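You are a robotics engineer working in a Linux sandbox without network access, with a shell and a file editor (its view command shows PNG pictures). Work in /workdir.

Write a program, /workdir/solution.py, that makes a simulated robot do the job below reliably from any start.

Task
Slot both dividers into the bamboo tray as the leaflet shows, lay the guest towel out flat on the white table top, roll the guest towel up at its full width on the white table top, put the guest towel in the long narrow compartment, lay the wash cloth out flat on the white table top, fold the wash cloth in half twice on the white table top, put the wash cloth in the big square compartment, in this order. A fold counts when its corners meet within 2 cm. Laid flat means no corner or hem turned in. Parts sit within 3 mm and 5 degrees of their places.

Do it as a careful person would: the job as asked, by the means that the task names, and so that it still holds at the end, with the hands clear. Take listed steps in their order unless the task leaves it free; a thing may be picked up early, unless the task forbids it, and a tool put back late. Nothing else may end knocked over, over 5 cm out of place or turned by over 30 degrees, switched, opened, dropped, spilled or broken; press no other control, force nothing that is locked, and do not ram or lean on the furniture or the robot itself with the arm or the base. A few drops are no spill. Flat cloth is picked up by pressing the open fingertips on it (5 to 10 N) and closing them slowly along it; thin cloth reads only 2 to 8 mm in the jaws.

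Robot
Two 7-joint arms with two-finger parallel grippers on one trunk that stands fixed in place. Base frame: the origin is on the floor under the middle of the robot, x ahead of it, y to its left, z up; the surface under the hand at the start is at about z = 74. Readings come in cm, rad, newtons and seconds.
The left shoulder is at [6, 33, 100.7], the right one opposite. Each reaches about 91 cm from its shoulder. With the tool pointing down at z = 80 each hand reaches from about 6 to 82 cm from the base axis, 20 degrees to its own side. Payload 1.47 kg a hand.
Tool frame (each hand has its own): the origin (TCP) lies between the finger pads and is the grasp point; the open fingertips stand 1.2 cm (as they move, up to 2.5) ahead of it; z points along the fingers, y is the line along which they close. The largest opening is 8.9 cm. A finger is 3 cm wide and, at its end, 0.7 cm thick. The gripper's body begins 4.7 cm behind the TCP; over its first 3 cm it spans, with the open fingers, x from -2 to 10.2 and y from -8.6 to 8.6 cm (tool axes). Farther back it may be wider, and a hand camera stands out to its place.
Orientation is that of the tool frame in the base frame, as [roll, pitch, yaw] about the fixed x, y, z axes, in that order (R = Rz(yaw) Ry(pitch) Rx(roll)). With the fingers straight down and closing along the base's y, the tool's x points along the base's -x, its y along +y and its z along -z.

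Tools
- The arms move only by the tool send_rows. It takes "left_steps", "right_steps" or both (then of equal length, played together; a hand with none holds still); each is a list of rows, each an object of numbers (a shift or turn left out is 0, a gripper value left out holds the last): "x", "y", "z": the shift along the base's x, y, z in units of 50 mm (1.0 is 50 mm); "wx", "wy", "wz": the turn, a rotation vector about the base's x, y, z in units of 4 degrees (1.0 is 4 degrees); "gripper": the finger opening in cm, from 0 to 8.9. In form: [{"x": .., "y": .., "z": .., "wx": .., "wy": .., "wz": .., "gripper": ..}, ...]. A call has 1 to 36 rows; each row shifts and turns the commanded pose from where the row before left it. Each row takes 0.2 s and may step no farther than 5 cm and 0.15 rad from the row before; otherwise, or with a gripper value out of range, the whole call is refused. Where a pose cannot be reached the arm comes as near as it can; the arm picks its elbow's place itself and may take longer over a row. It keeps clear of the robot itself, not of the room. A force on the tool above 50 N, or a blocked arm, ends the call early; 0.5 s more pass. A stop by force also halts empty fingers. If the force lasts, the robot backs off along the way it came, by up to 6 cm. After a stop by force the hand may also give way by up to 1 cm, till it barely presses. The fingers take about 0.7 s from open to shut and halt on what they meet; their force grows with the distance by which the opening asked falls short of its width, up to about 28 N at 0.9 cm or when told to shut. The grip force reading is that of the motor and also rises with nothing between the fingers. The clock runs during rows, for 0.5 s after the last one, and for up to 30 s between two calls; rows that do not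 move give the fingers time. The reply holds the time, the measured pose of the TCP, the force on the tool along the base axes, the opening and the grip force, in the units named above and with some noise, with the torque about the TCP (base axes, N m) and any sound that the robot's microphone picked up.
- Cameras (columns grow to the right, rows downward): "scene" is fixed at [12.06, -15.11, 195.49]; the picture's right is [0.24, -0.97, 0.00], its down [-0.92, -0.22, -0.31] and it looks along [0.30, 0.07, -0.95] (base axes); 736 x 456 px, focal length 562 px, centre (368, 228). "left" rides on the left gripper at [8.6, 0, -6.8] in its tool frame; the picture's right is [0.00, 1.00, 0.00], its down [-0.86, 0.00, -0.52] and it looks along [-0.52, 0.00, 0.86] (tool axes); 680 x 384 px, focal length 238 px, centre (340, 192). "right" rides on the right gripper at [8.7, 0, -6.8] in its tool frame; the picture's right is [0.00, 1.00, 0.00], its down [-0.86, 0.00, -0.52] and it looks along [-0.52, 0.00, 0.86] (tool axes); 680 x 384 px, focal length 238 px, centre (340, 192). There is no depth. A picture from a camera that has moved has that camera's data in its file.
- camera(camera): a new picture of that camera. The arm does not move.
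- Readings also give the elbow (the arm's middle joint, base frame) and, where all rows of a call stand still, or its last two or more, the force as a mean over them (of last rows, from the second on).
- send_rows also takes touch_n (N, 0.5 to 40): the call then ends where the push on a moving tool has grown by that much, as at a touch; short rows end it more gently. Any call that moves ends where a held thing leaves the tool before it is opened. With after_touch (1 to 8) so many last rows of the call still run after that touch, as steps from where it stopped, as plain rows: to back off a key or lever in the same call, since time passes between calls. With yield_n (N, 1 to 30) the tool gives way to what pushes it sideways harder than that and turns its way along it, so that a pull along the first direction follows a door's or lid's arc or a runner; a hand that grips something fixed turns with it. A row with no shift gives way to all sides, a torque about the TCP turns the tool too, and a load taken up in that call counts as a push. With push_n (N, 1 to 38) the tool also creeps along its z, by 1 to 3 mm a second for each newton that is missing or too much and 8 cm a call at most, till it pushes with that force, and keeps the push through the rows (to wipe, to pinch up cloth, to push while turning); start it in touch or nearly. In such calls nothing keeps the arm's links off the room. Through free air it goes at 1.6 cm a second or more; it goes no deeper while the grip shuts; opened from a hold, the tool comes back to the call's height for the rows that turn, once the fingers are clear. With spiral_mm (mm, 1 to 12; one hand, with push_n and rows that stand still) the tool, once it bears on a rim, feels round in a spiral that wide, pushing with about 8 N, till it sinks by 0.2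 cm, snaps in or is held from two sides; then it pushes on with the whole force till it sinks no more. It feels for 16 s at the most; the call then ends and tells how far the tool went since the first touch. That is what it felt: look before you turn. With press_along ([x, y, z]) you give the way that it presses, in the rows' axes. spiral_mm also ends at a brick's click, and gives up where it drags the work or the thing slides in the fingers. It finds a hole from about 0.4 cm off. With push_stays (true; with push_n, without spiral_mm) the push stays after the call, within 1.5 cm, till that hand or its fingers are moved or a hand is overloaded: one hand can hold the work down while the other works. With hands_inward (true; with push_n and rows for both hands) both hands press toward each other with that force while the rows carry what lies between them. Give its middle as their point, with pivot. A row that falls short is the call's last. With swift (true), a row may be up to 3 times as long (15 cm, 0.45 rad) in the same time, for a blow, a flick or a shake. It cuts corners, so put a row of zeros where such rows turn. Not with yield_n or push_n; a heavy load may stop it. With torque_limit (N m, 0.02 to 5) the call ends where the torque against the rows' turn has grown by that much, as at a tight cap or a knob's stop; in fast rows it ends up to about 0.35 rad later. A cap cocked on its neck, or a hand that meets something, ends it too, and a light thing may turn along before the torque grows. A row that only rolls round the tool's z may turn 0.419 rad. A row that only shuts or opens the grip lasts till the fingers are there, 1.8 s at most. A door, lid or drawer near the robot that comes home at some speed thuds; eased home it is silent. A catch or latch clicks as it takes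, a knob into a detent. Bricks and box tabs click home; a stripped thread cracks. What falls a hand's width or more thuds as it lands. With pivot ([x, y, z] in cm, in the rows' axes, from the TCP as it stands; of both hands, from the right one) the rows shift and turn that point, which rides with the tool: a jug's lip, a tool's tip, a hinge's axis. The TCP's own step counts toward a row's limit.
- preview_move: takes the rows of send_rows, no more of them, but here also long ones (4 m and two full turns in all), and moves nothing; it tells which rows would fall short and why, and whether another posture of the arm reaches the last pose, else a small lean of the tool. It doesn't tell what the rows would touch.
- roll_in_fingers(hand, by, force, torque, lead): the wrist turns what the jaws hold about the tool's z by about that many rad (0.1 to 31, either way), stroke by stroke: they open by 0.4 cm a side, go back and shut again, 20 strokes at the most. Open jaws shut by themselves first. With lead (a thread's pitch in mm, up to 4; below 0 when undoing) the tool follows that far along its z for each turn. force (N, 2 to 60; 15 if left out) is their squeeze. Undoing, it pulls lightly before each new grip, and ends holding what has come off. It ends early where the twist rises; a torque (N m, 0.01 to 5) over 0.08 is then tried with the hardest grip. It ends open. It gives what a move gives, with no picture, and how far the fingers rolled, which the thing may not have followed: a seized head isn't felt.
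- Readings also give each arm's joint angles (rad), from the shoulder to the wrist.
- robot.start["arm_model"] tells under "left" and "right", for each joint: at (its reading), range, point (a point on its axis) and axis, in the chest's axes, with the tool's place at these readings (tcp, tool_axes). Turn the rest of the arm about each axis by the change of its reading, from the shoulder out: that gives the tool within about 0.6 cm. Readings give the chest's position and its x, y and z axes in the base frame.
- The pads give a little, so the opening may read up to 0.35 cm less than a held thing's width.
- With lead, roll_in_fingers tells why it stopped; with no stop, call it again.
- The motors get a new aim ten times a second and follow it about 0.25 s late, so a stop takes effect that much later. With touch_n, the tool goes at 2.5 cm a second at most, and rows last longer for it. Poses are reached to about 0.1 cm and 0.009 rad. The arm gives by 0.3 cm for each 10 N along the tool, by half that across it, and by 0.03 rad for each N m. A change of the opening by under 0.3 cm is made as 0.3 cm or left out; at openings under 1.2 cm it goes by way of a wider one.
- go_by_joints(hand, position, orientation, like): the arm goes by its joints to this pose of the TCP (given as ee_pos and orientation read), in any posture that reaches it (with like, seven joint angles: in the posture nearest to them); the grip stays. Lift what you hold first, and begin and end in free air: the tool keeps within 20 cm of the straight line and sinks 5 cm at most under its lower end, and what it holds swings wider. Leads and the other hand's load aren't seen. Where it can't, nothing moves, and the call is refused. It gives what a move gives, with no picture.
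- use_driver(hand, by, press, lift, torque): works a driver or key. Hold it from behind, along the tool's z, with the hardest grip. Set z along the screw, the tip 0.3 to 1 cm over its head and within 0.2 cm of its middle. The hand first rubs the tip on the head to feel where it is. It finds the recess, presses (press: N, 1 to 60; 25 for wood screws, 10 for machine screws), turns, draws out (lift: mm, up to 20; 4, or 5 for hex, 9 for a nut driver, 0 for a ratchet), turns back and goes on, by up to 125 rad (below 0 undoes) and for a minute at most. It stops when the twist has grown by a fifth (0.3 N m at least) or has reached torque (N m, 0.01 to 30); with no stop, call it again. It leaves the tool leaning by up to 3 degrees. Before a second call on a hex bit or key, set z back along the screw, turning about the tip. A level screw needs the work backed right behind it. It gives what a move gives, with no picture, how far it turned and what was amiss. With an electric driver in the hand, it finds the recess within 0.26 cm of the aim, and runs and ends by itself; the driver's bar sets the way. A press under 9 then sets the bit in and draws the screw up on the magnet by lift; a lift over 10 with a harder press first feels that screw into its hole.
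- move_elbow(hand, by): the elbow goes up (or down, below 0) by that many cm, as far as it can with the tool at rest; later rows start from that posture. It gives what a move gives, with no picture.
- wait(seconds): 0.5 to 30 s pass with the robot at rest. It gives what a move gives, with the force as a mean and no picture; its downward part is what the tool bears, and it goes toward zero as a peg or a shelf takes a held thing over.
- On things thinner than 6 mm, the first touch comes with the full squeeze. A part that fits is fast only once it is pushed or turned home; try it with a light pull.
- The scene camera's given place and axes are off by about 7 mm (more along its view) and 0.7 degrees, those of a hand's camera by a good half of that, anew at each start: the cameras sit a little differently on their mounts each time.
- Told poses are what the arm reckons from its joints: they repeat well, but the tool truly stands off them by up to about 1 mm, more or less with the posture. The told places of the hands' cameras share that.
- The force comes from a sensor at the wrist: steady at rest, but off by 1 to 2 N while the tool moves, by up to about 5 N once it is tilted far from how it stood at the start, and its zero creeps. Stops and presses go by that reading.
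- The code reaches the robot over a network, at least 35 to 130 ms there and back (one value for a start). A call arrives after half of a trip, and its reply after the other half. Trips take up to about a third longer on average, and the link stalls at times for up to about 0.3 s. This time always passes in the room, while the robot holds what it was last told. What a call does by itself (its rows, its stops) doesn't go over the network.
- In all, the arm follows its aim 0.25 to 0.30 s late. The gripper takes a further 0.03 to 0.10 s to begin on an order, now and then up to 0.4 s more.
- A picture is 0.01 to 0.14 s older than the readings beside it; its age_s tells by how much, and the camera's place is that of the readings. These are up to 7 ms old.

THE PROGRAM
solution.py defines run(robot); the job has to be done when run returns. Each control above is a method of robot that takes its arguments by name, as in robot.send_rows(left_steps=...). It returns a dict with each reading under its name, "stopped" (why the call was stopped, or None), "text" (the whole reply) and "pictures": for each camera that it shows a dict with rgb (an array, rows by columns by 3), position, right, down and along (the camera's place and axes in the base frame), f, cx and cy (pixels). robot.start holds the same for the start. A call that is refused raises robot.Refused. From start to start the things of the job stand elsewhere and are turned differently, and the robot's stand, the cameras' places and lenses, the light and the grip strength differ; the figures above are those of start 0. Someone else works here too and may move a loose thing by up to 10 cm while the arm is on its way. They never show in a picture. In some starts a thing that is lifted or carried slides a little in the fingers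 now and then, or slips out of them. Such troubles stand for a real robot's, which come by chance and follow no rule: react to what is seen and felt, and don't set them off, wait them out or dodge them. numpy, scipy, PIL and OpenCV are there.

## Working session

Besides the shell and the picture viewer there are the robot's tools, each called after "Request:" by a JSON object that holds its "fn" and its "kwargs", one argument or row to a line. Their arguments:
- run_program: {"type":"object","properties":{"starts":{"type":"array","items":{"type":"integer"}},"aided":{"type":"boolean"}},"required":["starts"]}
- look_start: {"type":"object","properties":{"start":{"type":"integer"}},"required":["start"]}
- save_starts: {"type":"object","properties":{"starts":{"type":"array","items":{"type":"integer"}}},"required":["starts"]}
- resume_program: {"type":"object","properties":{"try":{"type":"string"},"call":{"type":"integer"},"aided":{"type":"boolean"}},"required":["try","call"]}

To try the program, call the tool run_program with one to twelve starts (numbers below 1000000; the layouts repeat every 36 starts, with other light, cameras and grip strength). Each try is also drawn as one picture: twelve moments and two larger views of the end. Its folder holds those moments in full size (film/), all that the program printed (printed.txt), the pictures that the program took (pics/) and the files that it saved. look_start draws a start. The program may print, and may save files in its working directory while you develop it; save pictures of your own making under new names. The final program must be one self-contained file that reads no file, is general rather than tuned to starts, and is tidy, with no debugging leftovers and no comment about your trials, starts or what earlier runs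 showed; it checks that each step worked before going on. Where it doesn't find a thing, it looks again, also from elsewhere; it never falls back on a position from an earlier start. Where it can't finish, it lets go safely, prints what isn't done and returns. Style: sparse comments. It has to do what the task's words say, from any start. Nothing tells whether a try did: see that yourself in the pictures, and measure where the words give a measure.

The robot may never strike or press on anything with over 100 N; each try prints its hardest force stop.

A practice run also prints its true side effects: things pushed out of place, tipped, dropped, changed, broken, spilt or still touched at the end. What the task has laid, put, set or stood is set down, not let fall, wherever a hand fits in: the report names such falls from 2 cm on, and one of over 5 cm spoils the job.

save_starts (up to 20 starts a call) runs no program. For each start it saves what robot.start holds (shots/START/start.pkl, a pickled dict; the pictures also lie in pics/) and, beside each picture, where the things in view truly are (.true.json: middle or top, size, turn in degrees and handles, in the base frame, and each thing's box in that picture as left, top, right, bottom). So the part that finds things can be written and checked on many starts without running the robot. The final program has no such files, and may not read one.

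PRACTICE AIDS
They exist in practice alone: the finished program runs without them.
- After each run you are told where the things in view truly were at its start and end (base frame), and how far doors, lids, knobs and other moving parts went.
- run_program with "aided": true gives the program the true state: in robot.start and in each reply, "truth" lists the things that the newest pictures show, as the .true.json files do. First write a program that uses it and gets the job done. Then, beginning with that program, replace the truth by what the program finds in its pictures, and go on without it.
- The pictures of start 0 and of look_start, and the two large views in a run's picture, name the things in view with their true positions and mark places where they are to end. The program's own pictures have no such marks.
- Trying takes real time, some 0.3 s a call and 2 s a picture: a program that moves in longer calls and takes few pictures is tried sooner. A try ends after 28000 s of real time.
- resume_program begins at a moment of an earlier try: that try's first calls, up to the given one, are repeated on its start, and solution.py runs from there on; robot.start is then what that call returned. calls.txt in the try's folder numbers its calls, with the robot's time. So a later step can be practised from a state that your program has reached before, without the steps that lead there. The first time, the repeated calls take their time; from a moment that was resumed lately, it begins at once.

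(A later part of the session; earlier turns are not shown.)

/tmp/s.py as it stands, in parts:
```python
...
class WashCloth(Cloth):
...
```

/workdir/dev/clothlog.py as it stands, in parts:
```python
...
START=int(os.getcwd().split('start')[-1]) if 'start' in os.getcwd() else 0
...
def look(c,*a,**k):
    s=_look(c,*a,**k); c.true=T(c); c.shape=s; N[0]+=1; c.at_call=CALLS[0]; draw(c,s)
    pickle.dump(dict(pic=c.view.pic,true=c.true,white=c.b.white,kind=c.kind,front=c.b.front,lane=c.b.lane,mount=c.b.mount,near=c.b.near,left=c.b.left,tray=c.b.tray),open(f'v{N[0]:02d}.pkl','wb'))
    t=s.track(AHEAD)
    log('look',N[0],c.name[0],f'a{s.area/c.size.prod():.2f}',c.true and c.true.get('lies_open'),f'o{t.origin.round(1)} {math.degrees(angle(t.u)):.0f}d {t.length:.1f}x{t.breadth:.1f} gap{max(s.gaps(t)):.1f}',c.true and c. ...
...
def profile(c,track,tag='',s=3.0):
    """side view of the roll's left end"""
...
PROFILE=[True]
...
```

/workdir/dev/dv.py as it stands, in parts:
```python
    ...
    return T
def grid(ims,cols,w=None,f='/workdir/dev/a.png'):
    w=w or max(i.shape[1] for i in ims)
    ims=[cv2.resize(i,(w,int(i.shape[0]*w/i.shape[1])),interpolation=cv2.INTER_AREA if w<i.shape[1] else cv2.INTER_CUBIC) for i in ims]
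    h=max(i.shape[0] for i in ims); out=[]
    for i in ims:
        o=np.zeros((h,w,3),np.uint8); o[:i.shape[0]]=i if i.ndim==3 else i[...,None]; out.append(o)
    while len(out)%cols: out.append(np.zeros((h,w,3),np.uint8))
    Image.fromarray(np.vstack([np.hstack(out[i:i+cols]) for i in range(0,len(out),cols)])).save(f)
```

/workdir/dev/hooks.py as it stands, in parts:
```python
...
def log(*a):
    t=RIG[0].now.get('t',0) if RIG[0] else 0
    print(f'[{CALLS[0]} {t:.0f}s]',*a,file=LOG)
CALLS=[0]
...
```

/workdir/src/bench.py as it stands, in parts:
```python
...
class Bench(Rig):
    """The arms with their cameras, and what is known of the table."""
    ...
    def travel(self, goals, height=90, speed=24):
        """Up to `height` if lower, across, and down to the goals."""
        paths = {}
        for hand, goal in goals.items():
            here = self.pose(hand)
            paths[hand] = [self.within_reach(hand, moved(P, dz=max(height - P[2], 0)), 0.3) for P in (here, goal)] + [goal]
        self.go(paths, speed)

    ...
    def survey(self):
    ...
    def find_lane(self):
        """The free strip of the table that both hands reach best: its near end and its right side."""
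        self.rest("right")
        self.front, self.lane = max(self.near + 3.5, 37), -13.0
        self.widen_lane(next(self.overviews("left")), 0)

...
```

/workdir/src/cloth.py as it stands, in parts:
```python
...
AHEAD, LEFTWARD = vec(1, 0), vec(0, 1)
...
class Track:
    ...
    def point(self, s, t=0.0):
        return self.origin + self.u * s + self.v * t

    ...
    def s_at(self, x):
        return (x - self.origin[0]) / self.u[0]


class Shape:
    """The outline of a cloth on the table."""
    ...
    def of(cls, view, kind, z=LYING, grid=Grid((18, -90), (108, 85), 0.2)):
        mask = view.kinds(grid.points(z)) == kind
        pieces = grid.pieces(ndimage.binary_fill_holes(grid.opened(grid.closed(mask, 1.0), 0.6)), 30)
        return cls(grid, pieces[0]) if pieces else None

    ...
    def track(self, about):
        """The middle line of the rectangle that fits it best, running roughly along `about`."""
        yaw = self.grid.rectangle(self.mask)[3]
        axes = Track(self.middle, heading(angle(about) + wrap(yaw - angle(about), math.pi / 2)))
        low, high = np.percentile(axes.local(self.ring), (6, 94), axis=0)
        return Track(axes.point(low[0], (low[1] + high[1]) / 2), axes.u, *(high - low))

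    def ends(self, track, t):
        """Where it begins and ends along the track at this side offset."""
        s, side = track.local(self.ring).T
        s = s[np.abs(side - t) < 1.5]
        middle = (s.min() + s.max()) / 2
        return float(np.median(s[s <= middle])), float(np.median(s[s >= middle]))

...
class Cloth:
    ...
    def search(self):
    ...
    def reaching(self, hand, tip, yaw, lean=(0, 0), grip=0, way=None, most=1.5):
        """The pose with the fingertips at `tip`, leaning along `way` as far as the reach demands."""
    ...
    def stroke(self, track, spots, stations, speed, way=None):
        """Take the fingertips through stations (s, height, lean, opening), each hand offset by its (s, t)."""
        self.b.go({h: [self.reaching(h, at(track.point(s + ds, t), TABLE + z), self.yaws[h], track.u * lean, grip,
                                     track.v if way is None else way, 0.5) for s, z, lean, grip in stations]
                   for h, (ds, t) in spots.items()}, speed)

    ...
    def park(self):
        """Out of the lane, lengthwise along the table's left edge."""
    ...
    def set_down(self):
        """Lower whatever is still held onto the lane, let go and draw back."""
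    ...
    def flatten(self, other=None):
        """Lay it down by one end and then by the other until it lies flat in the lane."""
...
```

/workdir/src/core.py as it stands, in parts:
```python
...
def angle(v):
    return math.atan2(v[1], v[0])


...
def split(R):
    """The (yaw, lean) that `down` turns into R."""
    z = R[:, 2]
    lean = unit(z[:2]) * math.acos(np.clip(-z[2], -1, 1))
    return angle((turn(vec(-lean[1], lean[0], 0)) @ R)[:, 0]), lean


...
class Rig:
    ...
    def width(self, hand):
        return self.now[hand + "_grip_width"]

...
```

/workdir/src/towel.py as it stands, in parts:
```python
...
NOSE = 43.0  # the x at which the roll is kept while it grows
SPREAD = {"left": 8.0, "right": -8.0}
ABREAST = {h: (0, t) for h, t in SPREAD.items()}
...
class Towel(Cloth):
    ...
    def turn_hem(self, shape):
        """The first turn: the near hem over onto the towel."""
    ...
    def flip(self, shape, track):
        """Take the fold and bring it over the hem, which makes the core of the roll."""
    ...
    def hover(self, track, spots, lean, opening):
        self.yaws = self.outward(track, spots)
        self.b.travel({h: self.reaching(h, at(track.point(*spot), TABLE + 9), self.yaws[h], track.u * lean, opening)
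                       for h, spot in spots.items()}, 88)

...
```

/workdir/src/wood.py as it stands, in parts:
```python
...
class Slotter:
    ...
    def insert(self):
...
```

```bash
cd /workdir; cat > dev/sm.py <<'E'
import sys,re,glob
run=sys.argv[1]; starts=sys.argv[2:] or sorted((d.split('start')[-1] for d in glob.glob(f'/workdir/runs/{run}_start*')),key=int)
for s in starts:
    out=[]
    for l in open(f'/workdir/runs/{run}_start{s}/log.txt'):
        m=re.match(r'\[(\d+) (\d+)s\] (\S+) ?(.*)',l)
        if not m: continue
        c,t,k,r=m.groups()
        if k=='look':
            p=r.split(); sz=re.search(r'([\d.]+)x([\d.]+)',r)
            out.append(f'{p[0]}{p[1]}{p[2][1:].lstrip("0")}' if not out or out[-1] not in ('F','A','B','[flat','fold') else f'{p[0]}:{sz[1]}x{sz[2]}')
        elif k=='slot': out.append('s' if 'True' in r else 'f')
        elif k=='seated' and 'False' in r: out.append('UNSEATED')
        elif k=='lay': out.append('T' if 'True' in r else 'W')
        elif k=='find_lane': out.append('lane'+r.split('None')[-1].replace(' ','').replace('.00',''))
        elif k=='flatten': out.append(f'@{t}s'); out.append('[flat')
        elif k=='flip': out.append('F')
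        elif k=='wrap_tail': out.append('A')
        elif k=='tuck_tail': out.append('B')
        elif k=='fold': out.append('fold')
        elif k=='folded': out.append(('ok' if 'True' in r else 'NO')+'('+r.split()[1]+' '+r.split()[2]+')')
        elif k=='corners' : 
            d=re.findall(r'\[([\d., ]+)\]',r); out.append('d'+d[-1].replace(' ','') if d else 'd?')
        elif k=='stow': out.append('stow:'+r.split()[1]+f'@{t}s')
        elif k=='in_tray': out.append('in'+re.sub(r'^\D+ \D+? ','',r).replace(' ',','))
        elif k=='STOP': out.append('!r' if 'out of reach' in r else '!BLOCK')
        elif k in ('LOST','BADROLL','set_down','retrieve','park','SLIPPED','SOUND','refind_tray'): out.append(k)
    print(f'== {s}:',' '.join(out))
E
python3 dev/sm.py 055
```

```text
== 1: s s lane(39.25,55,42.75,1.30) 1w.33 2w.40 3w.41 4w.43 park 5g.29 W 6g.79 T 7g1.01 @370s [flat 8:31.4x27.9 F 9:27.1x28.0 !r A 10:14.5x29.2 B 11:9.1x28.8 in8.78,24.96],80.0 stow:True@578s 12w.43 13w.45 14w.64 W 15w1.01 @684s [flat fold 16:14.8x27.9 ok(14.7x27.7 gap1.0) d2.9,3.0,26.6,26.7,27.2,27.4 !r !r !r !r !r !r !r !r !r fold 17:14.6x22.3 NO(21.9x14.3 gap2.5) d3.0,4.5,10.0,10.2,14.5,14.7 18w.41 W 19w.56 20w.69 W 21w.85 W 22w.87 T 23w1.01 @975s [flat fold 24:14.8x28.2 NO(14.7x27.9 gap2.1) d1.8,2.6,25.6,25.7,27.5,27.7 25w.54 T 26w.51 W 27w.51 W 28w.51 W 29w.52 T 30w.48 W 31w.55 T 32w.50 W 33w.61 T 34w.57 W 35w.99 @1451s [flat fold 36:14.1x28.2 ok(14.0x27.9 gap0.8) d0.4,1.6,26.4,26.7,27.5,27.8 !r !r !r !r !r !r !r !r !r fold !r !r !r
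== 2: s s lane(29,54.25,37,-1) 1w.32 2w.34 park 3g.28 W 4g.77 T 5g1.00 6g.81 W 7g.91 T 8g.90 W 9g1.01 @475s [flat 10:31.5x27.7 F 11:26.7x27.9 !r A 12:22.2x28.5 B 13:19.3x28.3 !r !r !r A 14:12.2x28.8 B 15:9.9x28.9 set_down 16g.23 T 17g.24 W 18g.33 W 19g.87 T 20g.93 W 21g1.00 @977s [flat 22:31.4x27.6 F 23:26.9x27.8 SLIPPED set_down 24g.68 T 25g.70 W 26g1.01 @1186s [flat 27:31.4x27.7 F 28:27.1x27.9 SLIPPED set_down 29g.68 T 30g.70 W 31g1.01 @1400s [flat 32:31.4x27.8 F 33:25.3x27.8 A
== 5: s s !r !r lane(24.50,60.25,37,4.70) 1w.33 2w.35 park 3g.29 W 4g.78 T 5g.98 6g.79 W 7g.93 T 8g1.01 @407s [flat 9:31.4x27.8 F 10:27.3x27.8 !r A 11:22.5x28.1 B 12:14.5x28.4 A 13:11.0x28.8 B 14:10.0x28.8 A 15:11.7x28.6 BADROLL set_down 16g.28 W 17g.30 W 18g.30 W 19g.28 T 20g.31 W 21g.34 W 22g.37 W 23g.41 24g.40 W 25g.41 W 26g.76 W 27g.93 T 28g1.01 @1260s [flat 29:31.7x27.8 F 30:27.1x27.9 !r A 31:19.8x28.9 B 32:15.2x28.8 SLIPPED set_down 33g.41 T 34g.93
== 7: s s lane(34,55.50,37.50,-7.10) 1w.30 2w.32 park 3g.26 !r !r !r !r !r set_down 4g.27 !r !r !r !r !r set_down 5g.27 !r !r !r !r !r set_down 6g.28 !r !r !r !r !r set_down 7g.28 !r !r !r !r !r set_down 8g.28 !r !r !r !r !r set_down 9g.28 !r !r !r !r !r set_down 10g.28 !r !r !r !r !r set_down 11g.28 !r !r !r !r !r set_down 12g.28 !r !r !r !r !r set_down 13g.28 !r !r !r !r !r set_down 14g.28 !r !r !r !r !r set_down 15g.29 !r !r !r !r !r set_down 16g.29 !r !r !r !r !r set_down 17g.29 !r !r !r !r !r set_down 18g.29 !r !r !r !r !r set_down
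== 9: s s lane(39.25,60.75,42.75,-7.70) 1w.29 2w.35 park 3g.28 W 4g.82 T 5g1.00 @316s [flat 6:31.7x27.8 F 7:26.2x27.9 A 8:13.0x28.6 B 9:13.1x29.8 A 10:13.5x29.6 BADROLL set_down 11g.36 T 12g.65 W 13g.99 @625s [flat 14:33.3x27.8 F 15:27.0x28.1 !r A 16:18.0x28.8 B 17:15.0x28.5 A 18:8.9x29.3 B 19:8.2x29.2 in8.69,26.05],80.8 stow:True@903s 20w.35 21w.37 W 22w.82 W 23w.86 W 24w.72 T 25w1.01 @1106s [flat fold 26:14.0x28.0 ok(13.9x27.8 gap0.7) d0.7,1.3,26.2,26.8,27.1,27.7 !r !r !r !r !r !r !r !r fold !r 27w.37 NO(19.3x13.8 gap1.0) d1.3,2.1,9.2,10.1,11.3,12.2 28w.36 W 29w.28 W 30w.34 W 31w.78 T 32w.86 W 33w.99 @1428s [flat fold 34:14.5x27.9 ok(14.4x27.6 gap1.2) d1.7,3.2,26.5,26.8,27.2,27.3 !r !r !r !r !r !r !r !r !r fold 35:14.7x23.7 NO(23.1x14.4 gap4.0) d3.2,6.8,10.5,11.0,17.2,17.2
== 11: s s lane(38.75,65,42.25,-1.10) 1w.32 2w.36 park 3g.29 W 4g.84 T 5g1.01 T 6g1.01 @352s [flat SLIPPED set_down 7g.99 @398s [flat 8:32.3x27.9 F 9:27.1x27.9 !r A 10:11.5x28.8 B 11:12.5x29.3 BADROLL set_down 12g.30 W 13g.78 T 14g.91 W 15g1.01 @710s [flat set_down 16g1.00 @752s [flat 17:34.3x27.6 F 18:28.2x28.1 !r !r !r !r !r !r A 19:17.0x28.7 B 20:17.2x29.0 A 21:10.3x30.2 B 22:7.5x30.0 in8.55,26.63],80.4 stow:True@1034s 23w.36 24w.53 25w.96 T 26w1.01 @1143s [flat fold 27:14.3x28.3 ok(14.2x28.0 gap0.6) d1.0,1.7,27.1,27.1,27.5,27.6 !r !r !r !r !r !r !r !r !r fold 28:14.2x21.2 NO(20.7x13.9 gap1.8) d0.9,5.8,8.6,8.6,14.4,14.4 29w.39 30w.42 W 31w.93 W 32w1.01 @1352s [flat fold 33:14.3x28.2 ok(14.1x28.1 gap1.7) d1.3,2.7,24.4,25.5,26.6,27.7 !r !r !r !r !r !r !r !r !r fold 34:14.3x21.2 NO(20.7x14.0 gap1.1) d1.2,1.6,12.2,13.2,13.4,14.4 35w.39 36w.44 W 37w.74 W
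== 15: SLIPPED !r !r !r !r f f SLIPPED !r !r s !r !r SLIPPED s lane(29,74.75,37,10.30) 1w.32 2w.36 park 3g.29 4g.34 W 5g.80 T 6g1.00 @506s [flat 7:29.9x27.9 F 8:24.8x28.1 A 9:19.0x29.0 B 10:16.0x28.7 A 11:9.8x29.3 B 12:8.9x29.4 in8.73,26.02],79.7 stow:True@770s 13w.36 14w.44 15w.88 T 16w1.00 @866s [flat fold 17:14.1x27.7 ok(14.0x27.5 gap1.1) d0.9,2.1,25.0,25.3,26.7,27.0 !r !r !r !r !r !r !r !r fold !r 18w.37 NO(19.6x14.2 gap1.3) d0.9,2.0,10.8,10.9,12.7,12.8 19w.37 W 20w.45 W 21w.61 W 22w.82 T 23w1.00 @1118s [flat fold 24:14.0x28.1 ok(14.0x27.9 gap0.7) d0.5,1.8,27.2,27.2,27.3,27.3 !r !r !r !r !r !r !r !r !r fold 25:14.5x23.1 NO(22.5x14.0 gap3.1) d1.9,9.8,10.1,11.2,20.9,20.9 26w.41 27w.45 W 28w.49 29w.55 W 30w.95 W 31w1.01 @1386s [flat fold 32:14.3x27.8 ok(14.2x27.6 gap0.8) d1.0,1.6,26.0,26.4,27.0,27.4 !r !r !r !r !r !r !r !r fold !r 33w.36 NO(18.6x14.2 gap0.7) d1.5,2.3,7.4,8.0,8.9,9.2 34w.36 W 35w.36 W
== 20: s s lane(23.75,59.50,37,5.30) 1w.31 2w.34 park 3g.29 W 4g.82 T 5g1.01 @322s [flat 6:31.5x27.7 F 7:26.9x27.8 A 8:19.0x28.7 B 9:17.0x28.5 A 10:12.2x29.3 B 11:8.0x29.0 in80.9 stow:False@603s 12g.22 set_down retrieve 13g.18 14g.21 W 15g.36 W 16g.51 T 17g1.01 @827s [flat 18:32.5x27.7 F 19:28.0x27.8 !r !r !r !r A !r !r !r !r 20g.49 !r B 21:19.7x27.6 A 22:13.1x29.4 B 23:9.6x29.3 set_down 24g.25 T 25g.26 SLIPPED set_down 26g.18 27g.21 W 28g.67 T 29g.99 @1292s [flat 30:32.0x27.7 F 31:26.5x27.8 !r !r !r !r A !r !r !r !r 32g.53 !r !r !r !r !r !r !r !r !r !r !r !r !r !r !r !r !r !r !r B !r 33g.53 !r A
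== 26: s s !r !r !r lane(33.50,71,37,10.30) 1w.30 2w.36 park 3g.28 W 4g.80 T 5g1.00 @314s [flat 6:31.5x27.7 F 7:26.9x27.8 !r !r !r !r A !r 8g.51 B 9:15.5x28.4 A 10:9.8x29.0 B 11:9.5x29.1 A 12:11.3x29.0 BADROLL set_down 13g.29 T 14g.23 W 15g.46 T 16g1.00 @747s [flat 17:32.2x27.7 F 18:27.6x27.7 !r !r !r !r A !r 19g.36 B 20:12.5x29.5 A 21:10.0x29.6 B 22:9.4x28.9 A 23:9.4x29.3 BADROLL set_down 24g.24 T 25g.58 W 26g.78 T 27g.99 @1179s [flat 28:31.5x27.7 F 29:26.6x27.8 A 30:18.0x28.8 B 31:14.7x28.4 A 32:10.4x28.8 B 33:9.5x29.1 A 34:8.7x29.4 BADROLL set_down 35g.21 T
== 28: s s lane(33.50,50.25,37,-13) 1w.34 2w.35 park 3g.28 W 4g.80 T 5g1.01 @329s [flat 6:32.3x27.9 F 7:27.9x27.8 A 8:15.5x29.0 B 9:11.6x28.9 A 10:12.0x28.8 BADROLL set_down 11g.31 T 12g.68 W 13g1.00 @643s [flat 14:31.6x27.7 F 15:27.1x27.9 A 16:16.5x29.0 B 17:14.1x28.5 A 18:8.4x29.0 B 19:8.7x29.7 in8.55,24.02],81.3 stow:True@926s 20w.35 21w.39 W 22w.90 T 23w1.01 T 24w1.01 T 25w1.02 @1138s [flat fold 26:15.7x28.2 NO(15.6x28.0 gap0.8) d4.1,4.7,27.6,27.7,27.9,28.1 27w.58 T 28w.51 W 29w.52 T 30w.66 W 31w1.00 @1378s [flat fold 32:16.1x28.3 NO(15.9x28.1 gap0.7) d4.0,4.6,27.4,27.4,27.8,28.5 33w.59 T 34w.50 W
== 30: s !r !r s lane(29.25,64,37,11.90) 1w.31 2w.34 park 3g.28 W 4g.81 T 5g1.00 @311s [flat 6:31.6x27.7 F 7:26.3x28.0 !r !r !r !r A !r 8g.51 B 9:17.2x28.8 A 10:10.6x29.2 B 11:9.3x29.4 in8.57,26.29],80.4 stow:True@583s 12w.34 13w.57 14w.97 T 15w1.01 @677s [flat !r fold !r 16w.52 ok(14.1x27.8 gap0.8) d0.4,2.1,26.4,26.7,27.1,27.4 !r !r !r !r !r !r !r !r !r !r fold !r 17w.38 NO(19.8x14.3 gap1.8) d0.4,3.6,8.5,8.8,12.0,12.2 18w.37 W 19w.45 W 20w.58 W 21w.71 T 22w1.02 @955s [flat fold 23:13.9x28.1 ok(13.8x27.9 gap0.4) d0.1,0.3,27.3,27.4,27.6,27.6 !r !r !r !r !r !r !r !r !r !r fold 24:14.4x23.6 NO(22.9x13.7 gap2.4) d0.1,10.2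,10.3,11.1,21.0,21.0 25w.42 26w.45 set_down 27w.48 set_down 28w.48 SLIPPED set_down 29w.49 set_down 30w.47 set_down 31w.47 set_down 32w.47 set_down 33w.45 set_down 34w.45 W 35w.87 W 36w1.02 @1503s [flat fold
== 33: SLIPPED SLIPPED s s lane(24,65.25,37,5) 1w.33 2w.36 park 3g.28 W 4g.80 T 5g.98 6g.83 W 7g.93 T 8g1.01 @496s [flat 9:31.3x27.9 F 10:26.5x28.2 !r !r !r A !r !r !r !r 11g.50 !r B 12:14.9x28.6 A 13:8.5x29.8 B 14:12.1x29.0 BADROLL set_down 15g.31 T 16g.28 W 17g.54 W 18g.92 T 19g1.01 @938s [flat 20:31.5x27.9 !r !r F 21:27.2x27.9 A 22:20.5x28.6 B 23:17.2x28.2 A 24:10.6x29.0 B 25:10.4x28.9 SLIPPED set_down 26g.26 W 27g.26 W 28g.23 29g.23 W 30g.32 31g.30 W 32g.30 33g.30 W
```

```bash
cd /workdir; python3 - <<'E'
import sys,glob; sys.path.insert(0,'/workdir/dev')
from dv import *
ims=[]
for s in (1,2,5,9,11,15,20,26,28,30,33):
    fs=sorted(glob.glob(f'/workdir/runs/055_start{s}/p*.png'))[:6]
    row=[np.array(Image.open(f))[:,64:].copy() for f in fs]
    for im,f in zip(row,fs): im[:22,:160]=np.array(Image.open(f))[:22,:160]
    cv2.putText(row[0],str(s),(280,20),0,.7,(255,0,255),2)
    ims+=row+[np.zeros_like(row[0])]*(6-len(row))
grid(ims,6,250)
E
```

```text
(no output)
```

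View /workdir/dev/a.png

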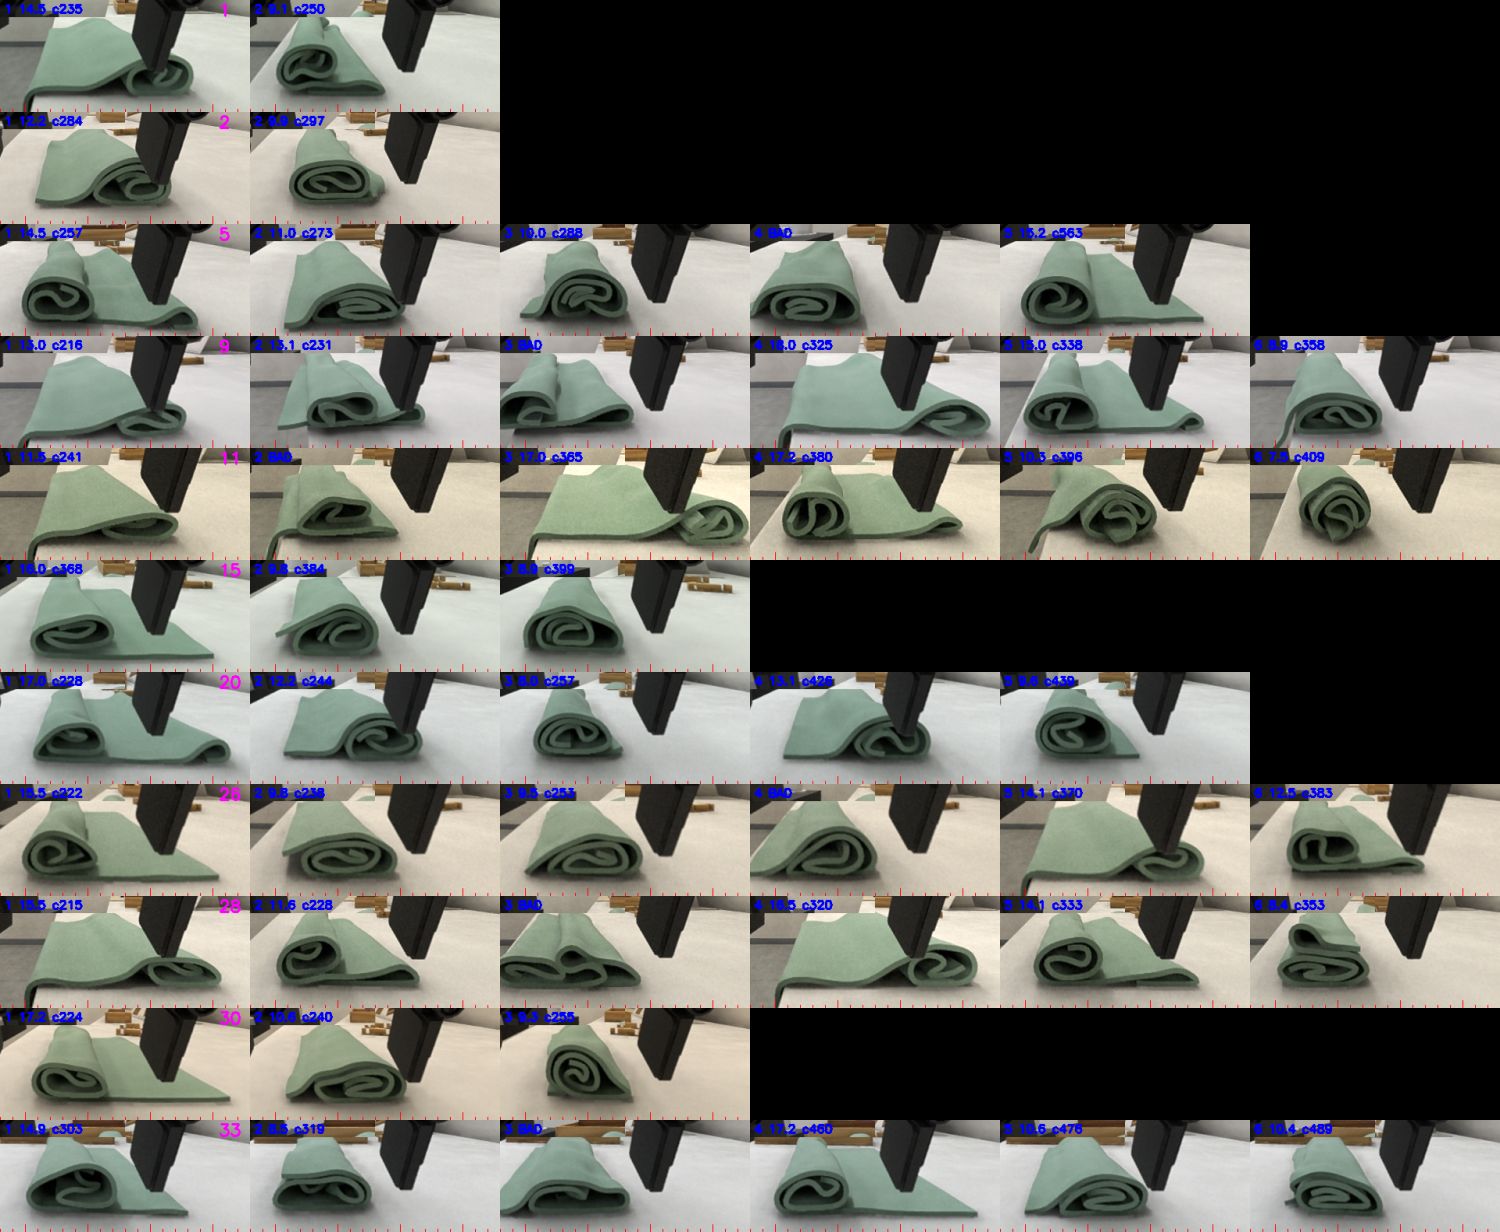

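```bash
cd /workdir; cat > dev/x_roll.py <<'E'
from clothlog import *
from towel import *
PROFILE[0]=False
def noses(c,track,z):
    raised=Shape.of(c.view,c.kind,TABLE+z)
    return {h:(raised.ends(track,t)[0],t) for h,t in SPREAD.items()}
def opR(c,track,k,L0=0.0,L1=-.6,g=1.4,op=7.5,stroke=0,keep=.5,zs=3.0):
    spots=noses(c,track,min(1.3+.3*k,2.1))
    def jaws(s,z,gap,grip,l): return s+gap/2*math.cos(l),z+gap/2*abs(math.sin(l)),l,grip
    c.hover(track,spots,L0/2,op)
    z0=.75 if L0==0 else .5
    st=[jaws(-.9,5,op,op,L0),jaws(-.9,z0,op,op,L0)]
    for grip in np.linspace(op,g,7)[1:]: st.append(jaws(-.9+(op-grip)*keep*.5,z0,grip,grip,L0))
    c.stroke(track,spots,st+st[-1:]*2,15); w=[c.b.width(h) for h in HANDS],[c.b.now[h+'_grasp_force'] for h in HANDS]
    s0=np.mean([s for s,_ in spots.values()])+st[-1][0]
    e=min(track.s_at(NOSE),s0+2.5)
    z1=.8+g/2*abs(math.sin(L1))
    c.stroke(track,ABREAST,[(s0-.5,2.2,L0,g),(e-2.5,2.4,L1/2,g),(e-.5,2.0,L1,g),(e,z1+.1,L1,g)],9)
    if stroke:
        o=(zs-.8)/abs(math.sin(L1)); up=e-g/2*math.cos(L1)
        def palm(s,gap,dz=0): return s+gap/2*math.cos(L1),.8+dz+gap/2*abs(math.sin(L1)),L1,gap
        c.stroke(track,ABREAST,[palm(up+1,o),palm(up+1,o),palm(up+stroke,o),palm(up+stroke+1.5,o,2),(up+stroke+2,9,0,o)],7)
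    else:
        c.stroke(track,ABREAST,[(e+.3,z1+.5,L1,g+2)]*2+[(e+3,z1+3.5,L1,g+2.5),(e+3,9,0,g+2.5)],8)
    c.place=track.point(e+track.length/2-4); log('R',w)
def opP(c,track,k,depth=1.0,h=3.8,way=8,yawx=True):
    b=c.b; spots=noses(c,track,1.9)
    c.yaws={h_:b.yaw(h_,track.point(*sp),angle(track.u)) for h_,sp in spots.items()}
    b.travel({h_:c.reaching(h_,at(track.point(*sp),TABLE+9),c.yaws[h_],grip=4) for h_,sp in spots.items()},88)
    if yawx:
        st=[(0,h+1,.3,4),(.3,h-depth-.5,.3,4),(3,h-depth,.2,4),(way-2,h-depth,-.1,4),(way,h-depth-.4,-.3,4),(way+.5,h+2,-.2,4),(way,9,0,4)]
    else:
        st=[(-3.5,h+1,0,4),(-3,h-depth-.6,0,4),(1,h-depth-.2,0,4),(way-3,h-depth+.3,0,4),(way,h-depth+.3,0,4),(way,h+2,0,4),(way,9,0,4)]
    c.stroke(track,spots,st,5)
    c.place=track.point(track.length/2+2)
def experiment(robot,plan):
    b=Bench(robot); c=Towel(b); w=WashCloth(b)
    b.survey(); b.find_lane(); w.park()
    sh=c.flatten(w); c.turn_hem(sh); sh=c.look(); c.flip(sh,sh.track(AHEAD))
    for k,op in enumerate(plan+[None]):
        sh=c.look(); t=sh.track(AHEAD); profile(c,t,f'{t.length:.1f} c{CALLS[0]}')
        if op is None or t.length<8 or t.breadth<25: break
        try: op(c,t,k)
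        except (Slipped,Blocked) as e: log('EXC',str(e)[:60]); c.set_down()
E
cat > solution.py <<'E'
import sys; sys.path[:0]=['/workdir/dev']
from x_roll import *
from functools import partial as F
def R(**k): return lambda c,t,i: opR(c,t,i,**{'g':min(1.0+.25*i,2.0),**k})
V=[[R()]*6,
   [R(L1=-.8)]*6,
   [R(stroke=5)]*6,
   [R(stroke=7,L0=.2,zs=3.3)]*6,
   [R(g=0.6,keep=1)]*6,
   [R(g=0.6,keep=0,L1=-.8)]*6,
   [R(g=2.6,stroke=6,L1=-.7)]*6,
   [R(L0=.3,op=6.5,L1=-.7,keep=.8)]*6,
   [R()]*2+[F(opP)]*4,
   [R()]*2+[F(opP,depth=1.6,way=9)]*4,
   [R()]*2+[F(opP,yawx=False,depth=1.0,way=8)]*4,
   [R()]+[F(opP,h=3.2,depth=.8,way=7)]*5]
def run(robot):
    experiment(robot,V[(START//36-20)%12])
E
python3 -c "print([28+36*k for k in range(20,32)])"
```

```text
[748, 784, 820, 856, 892, 928, 964, 1000, 1036, 1072, 1108, 1144]
```

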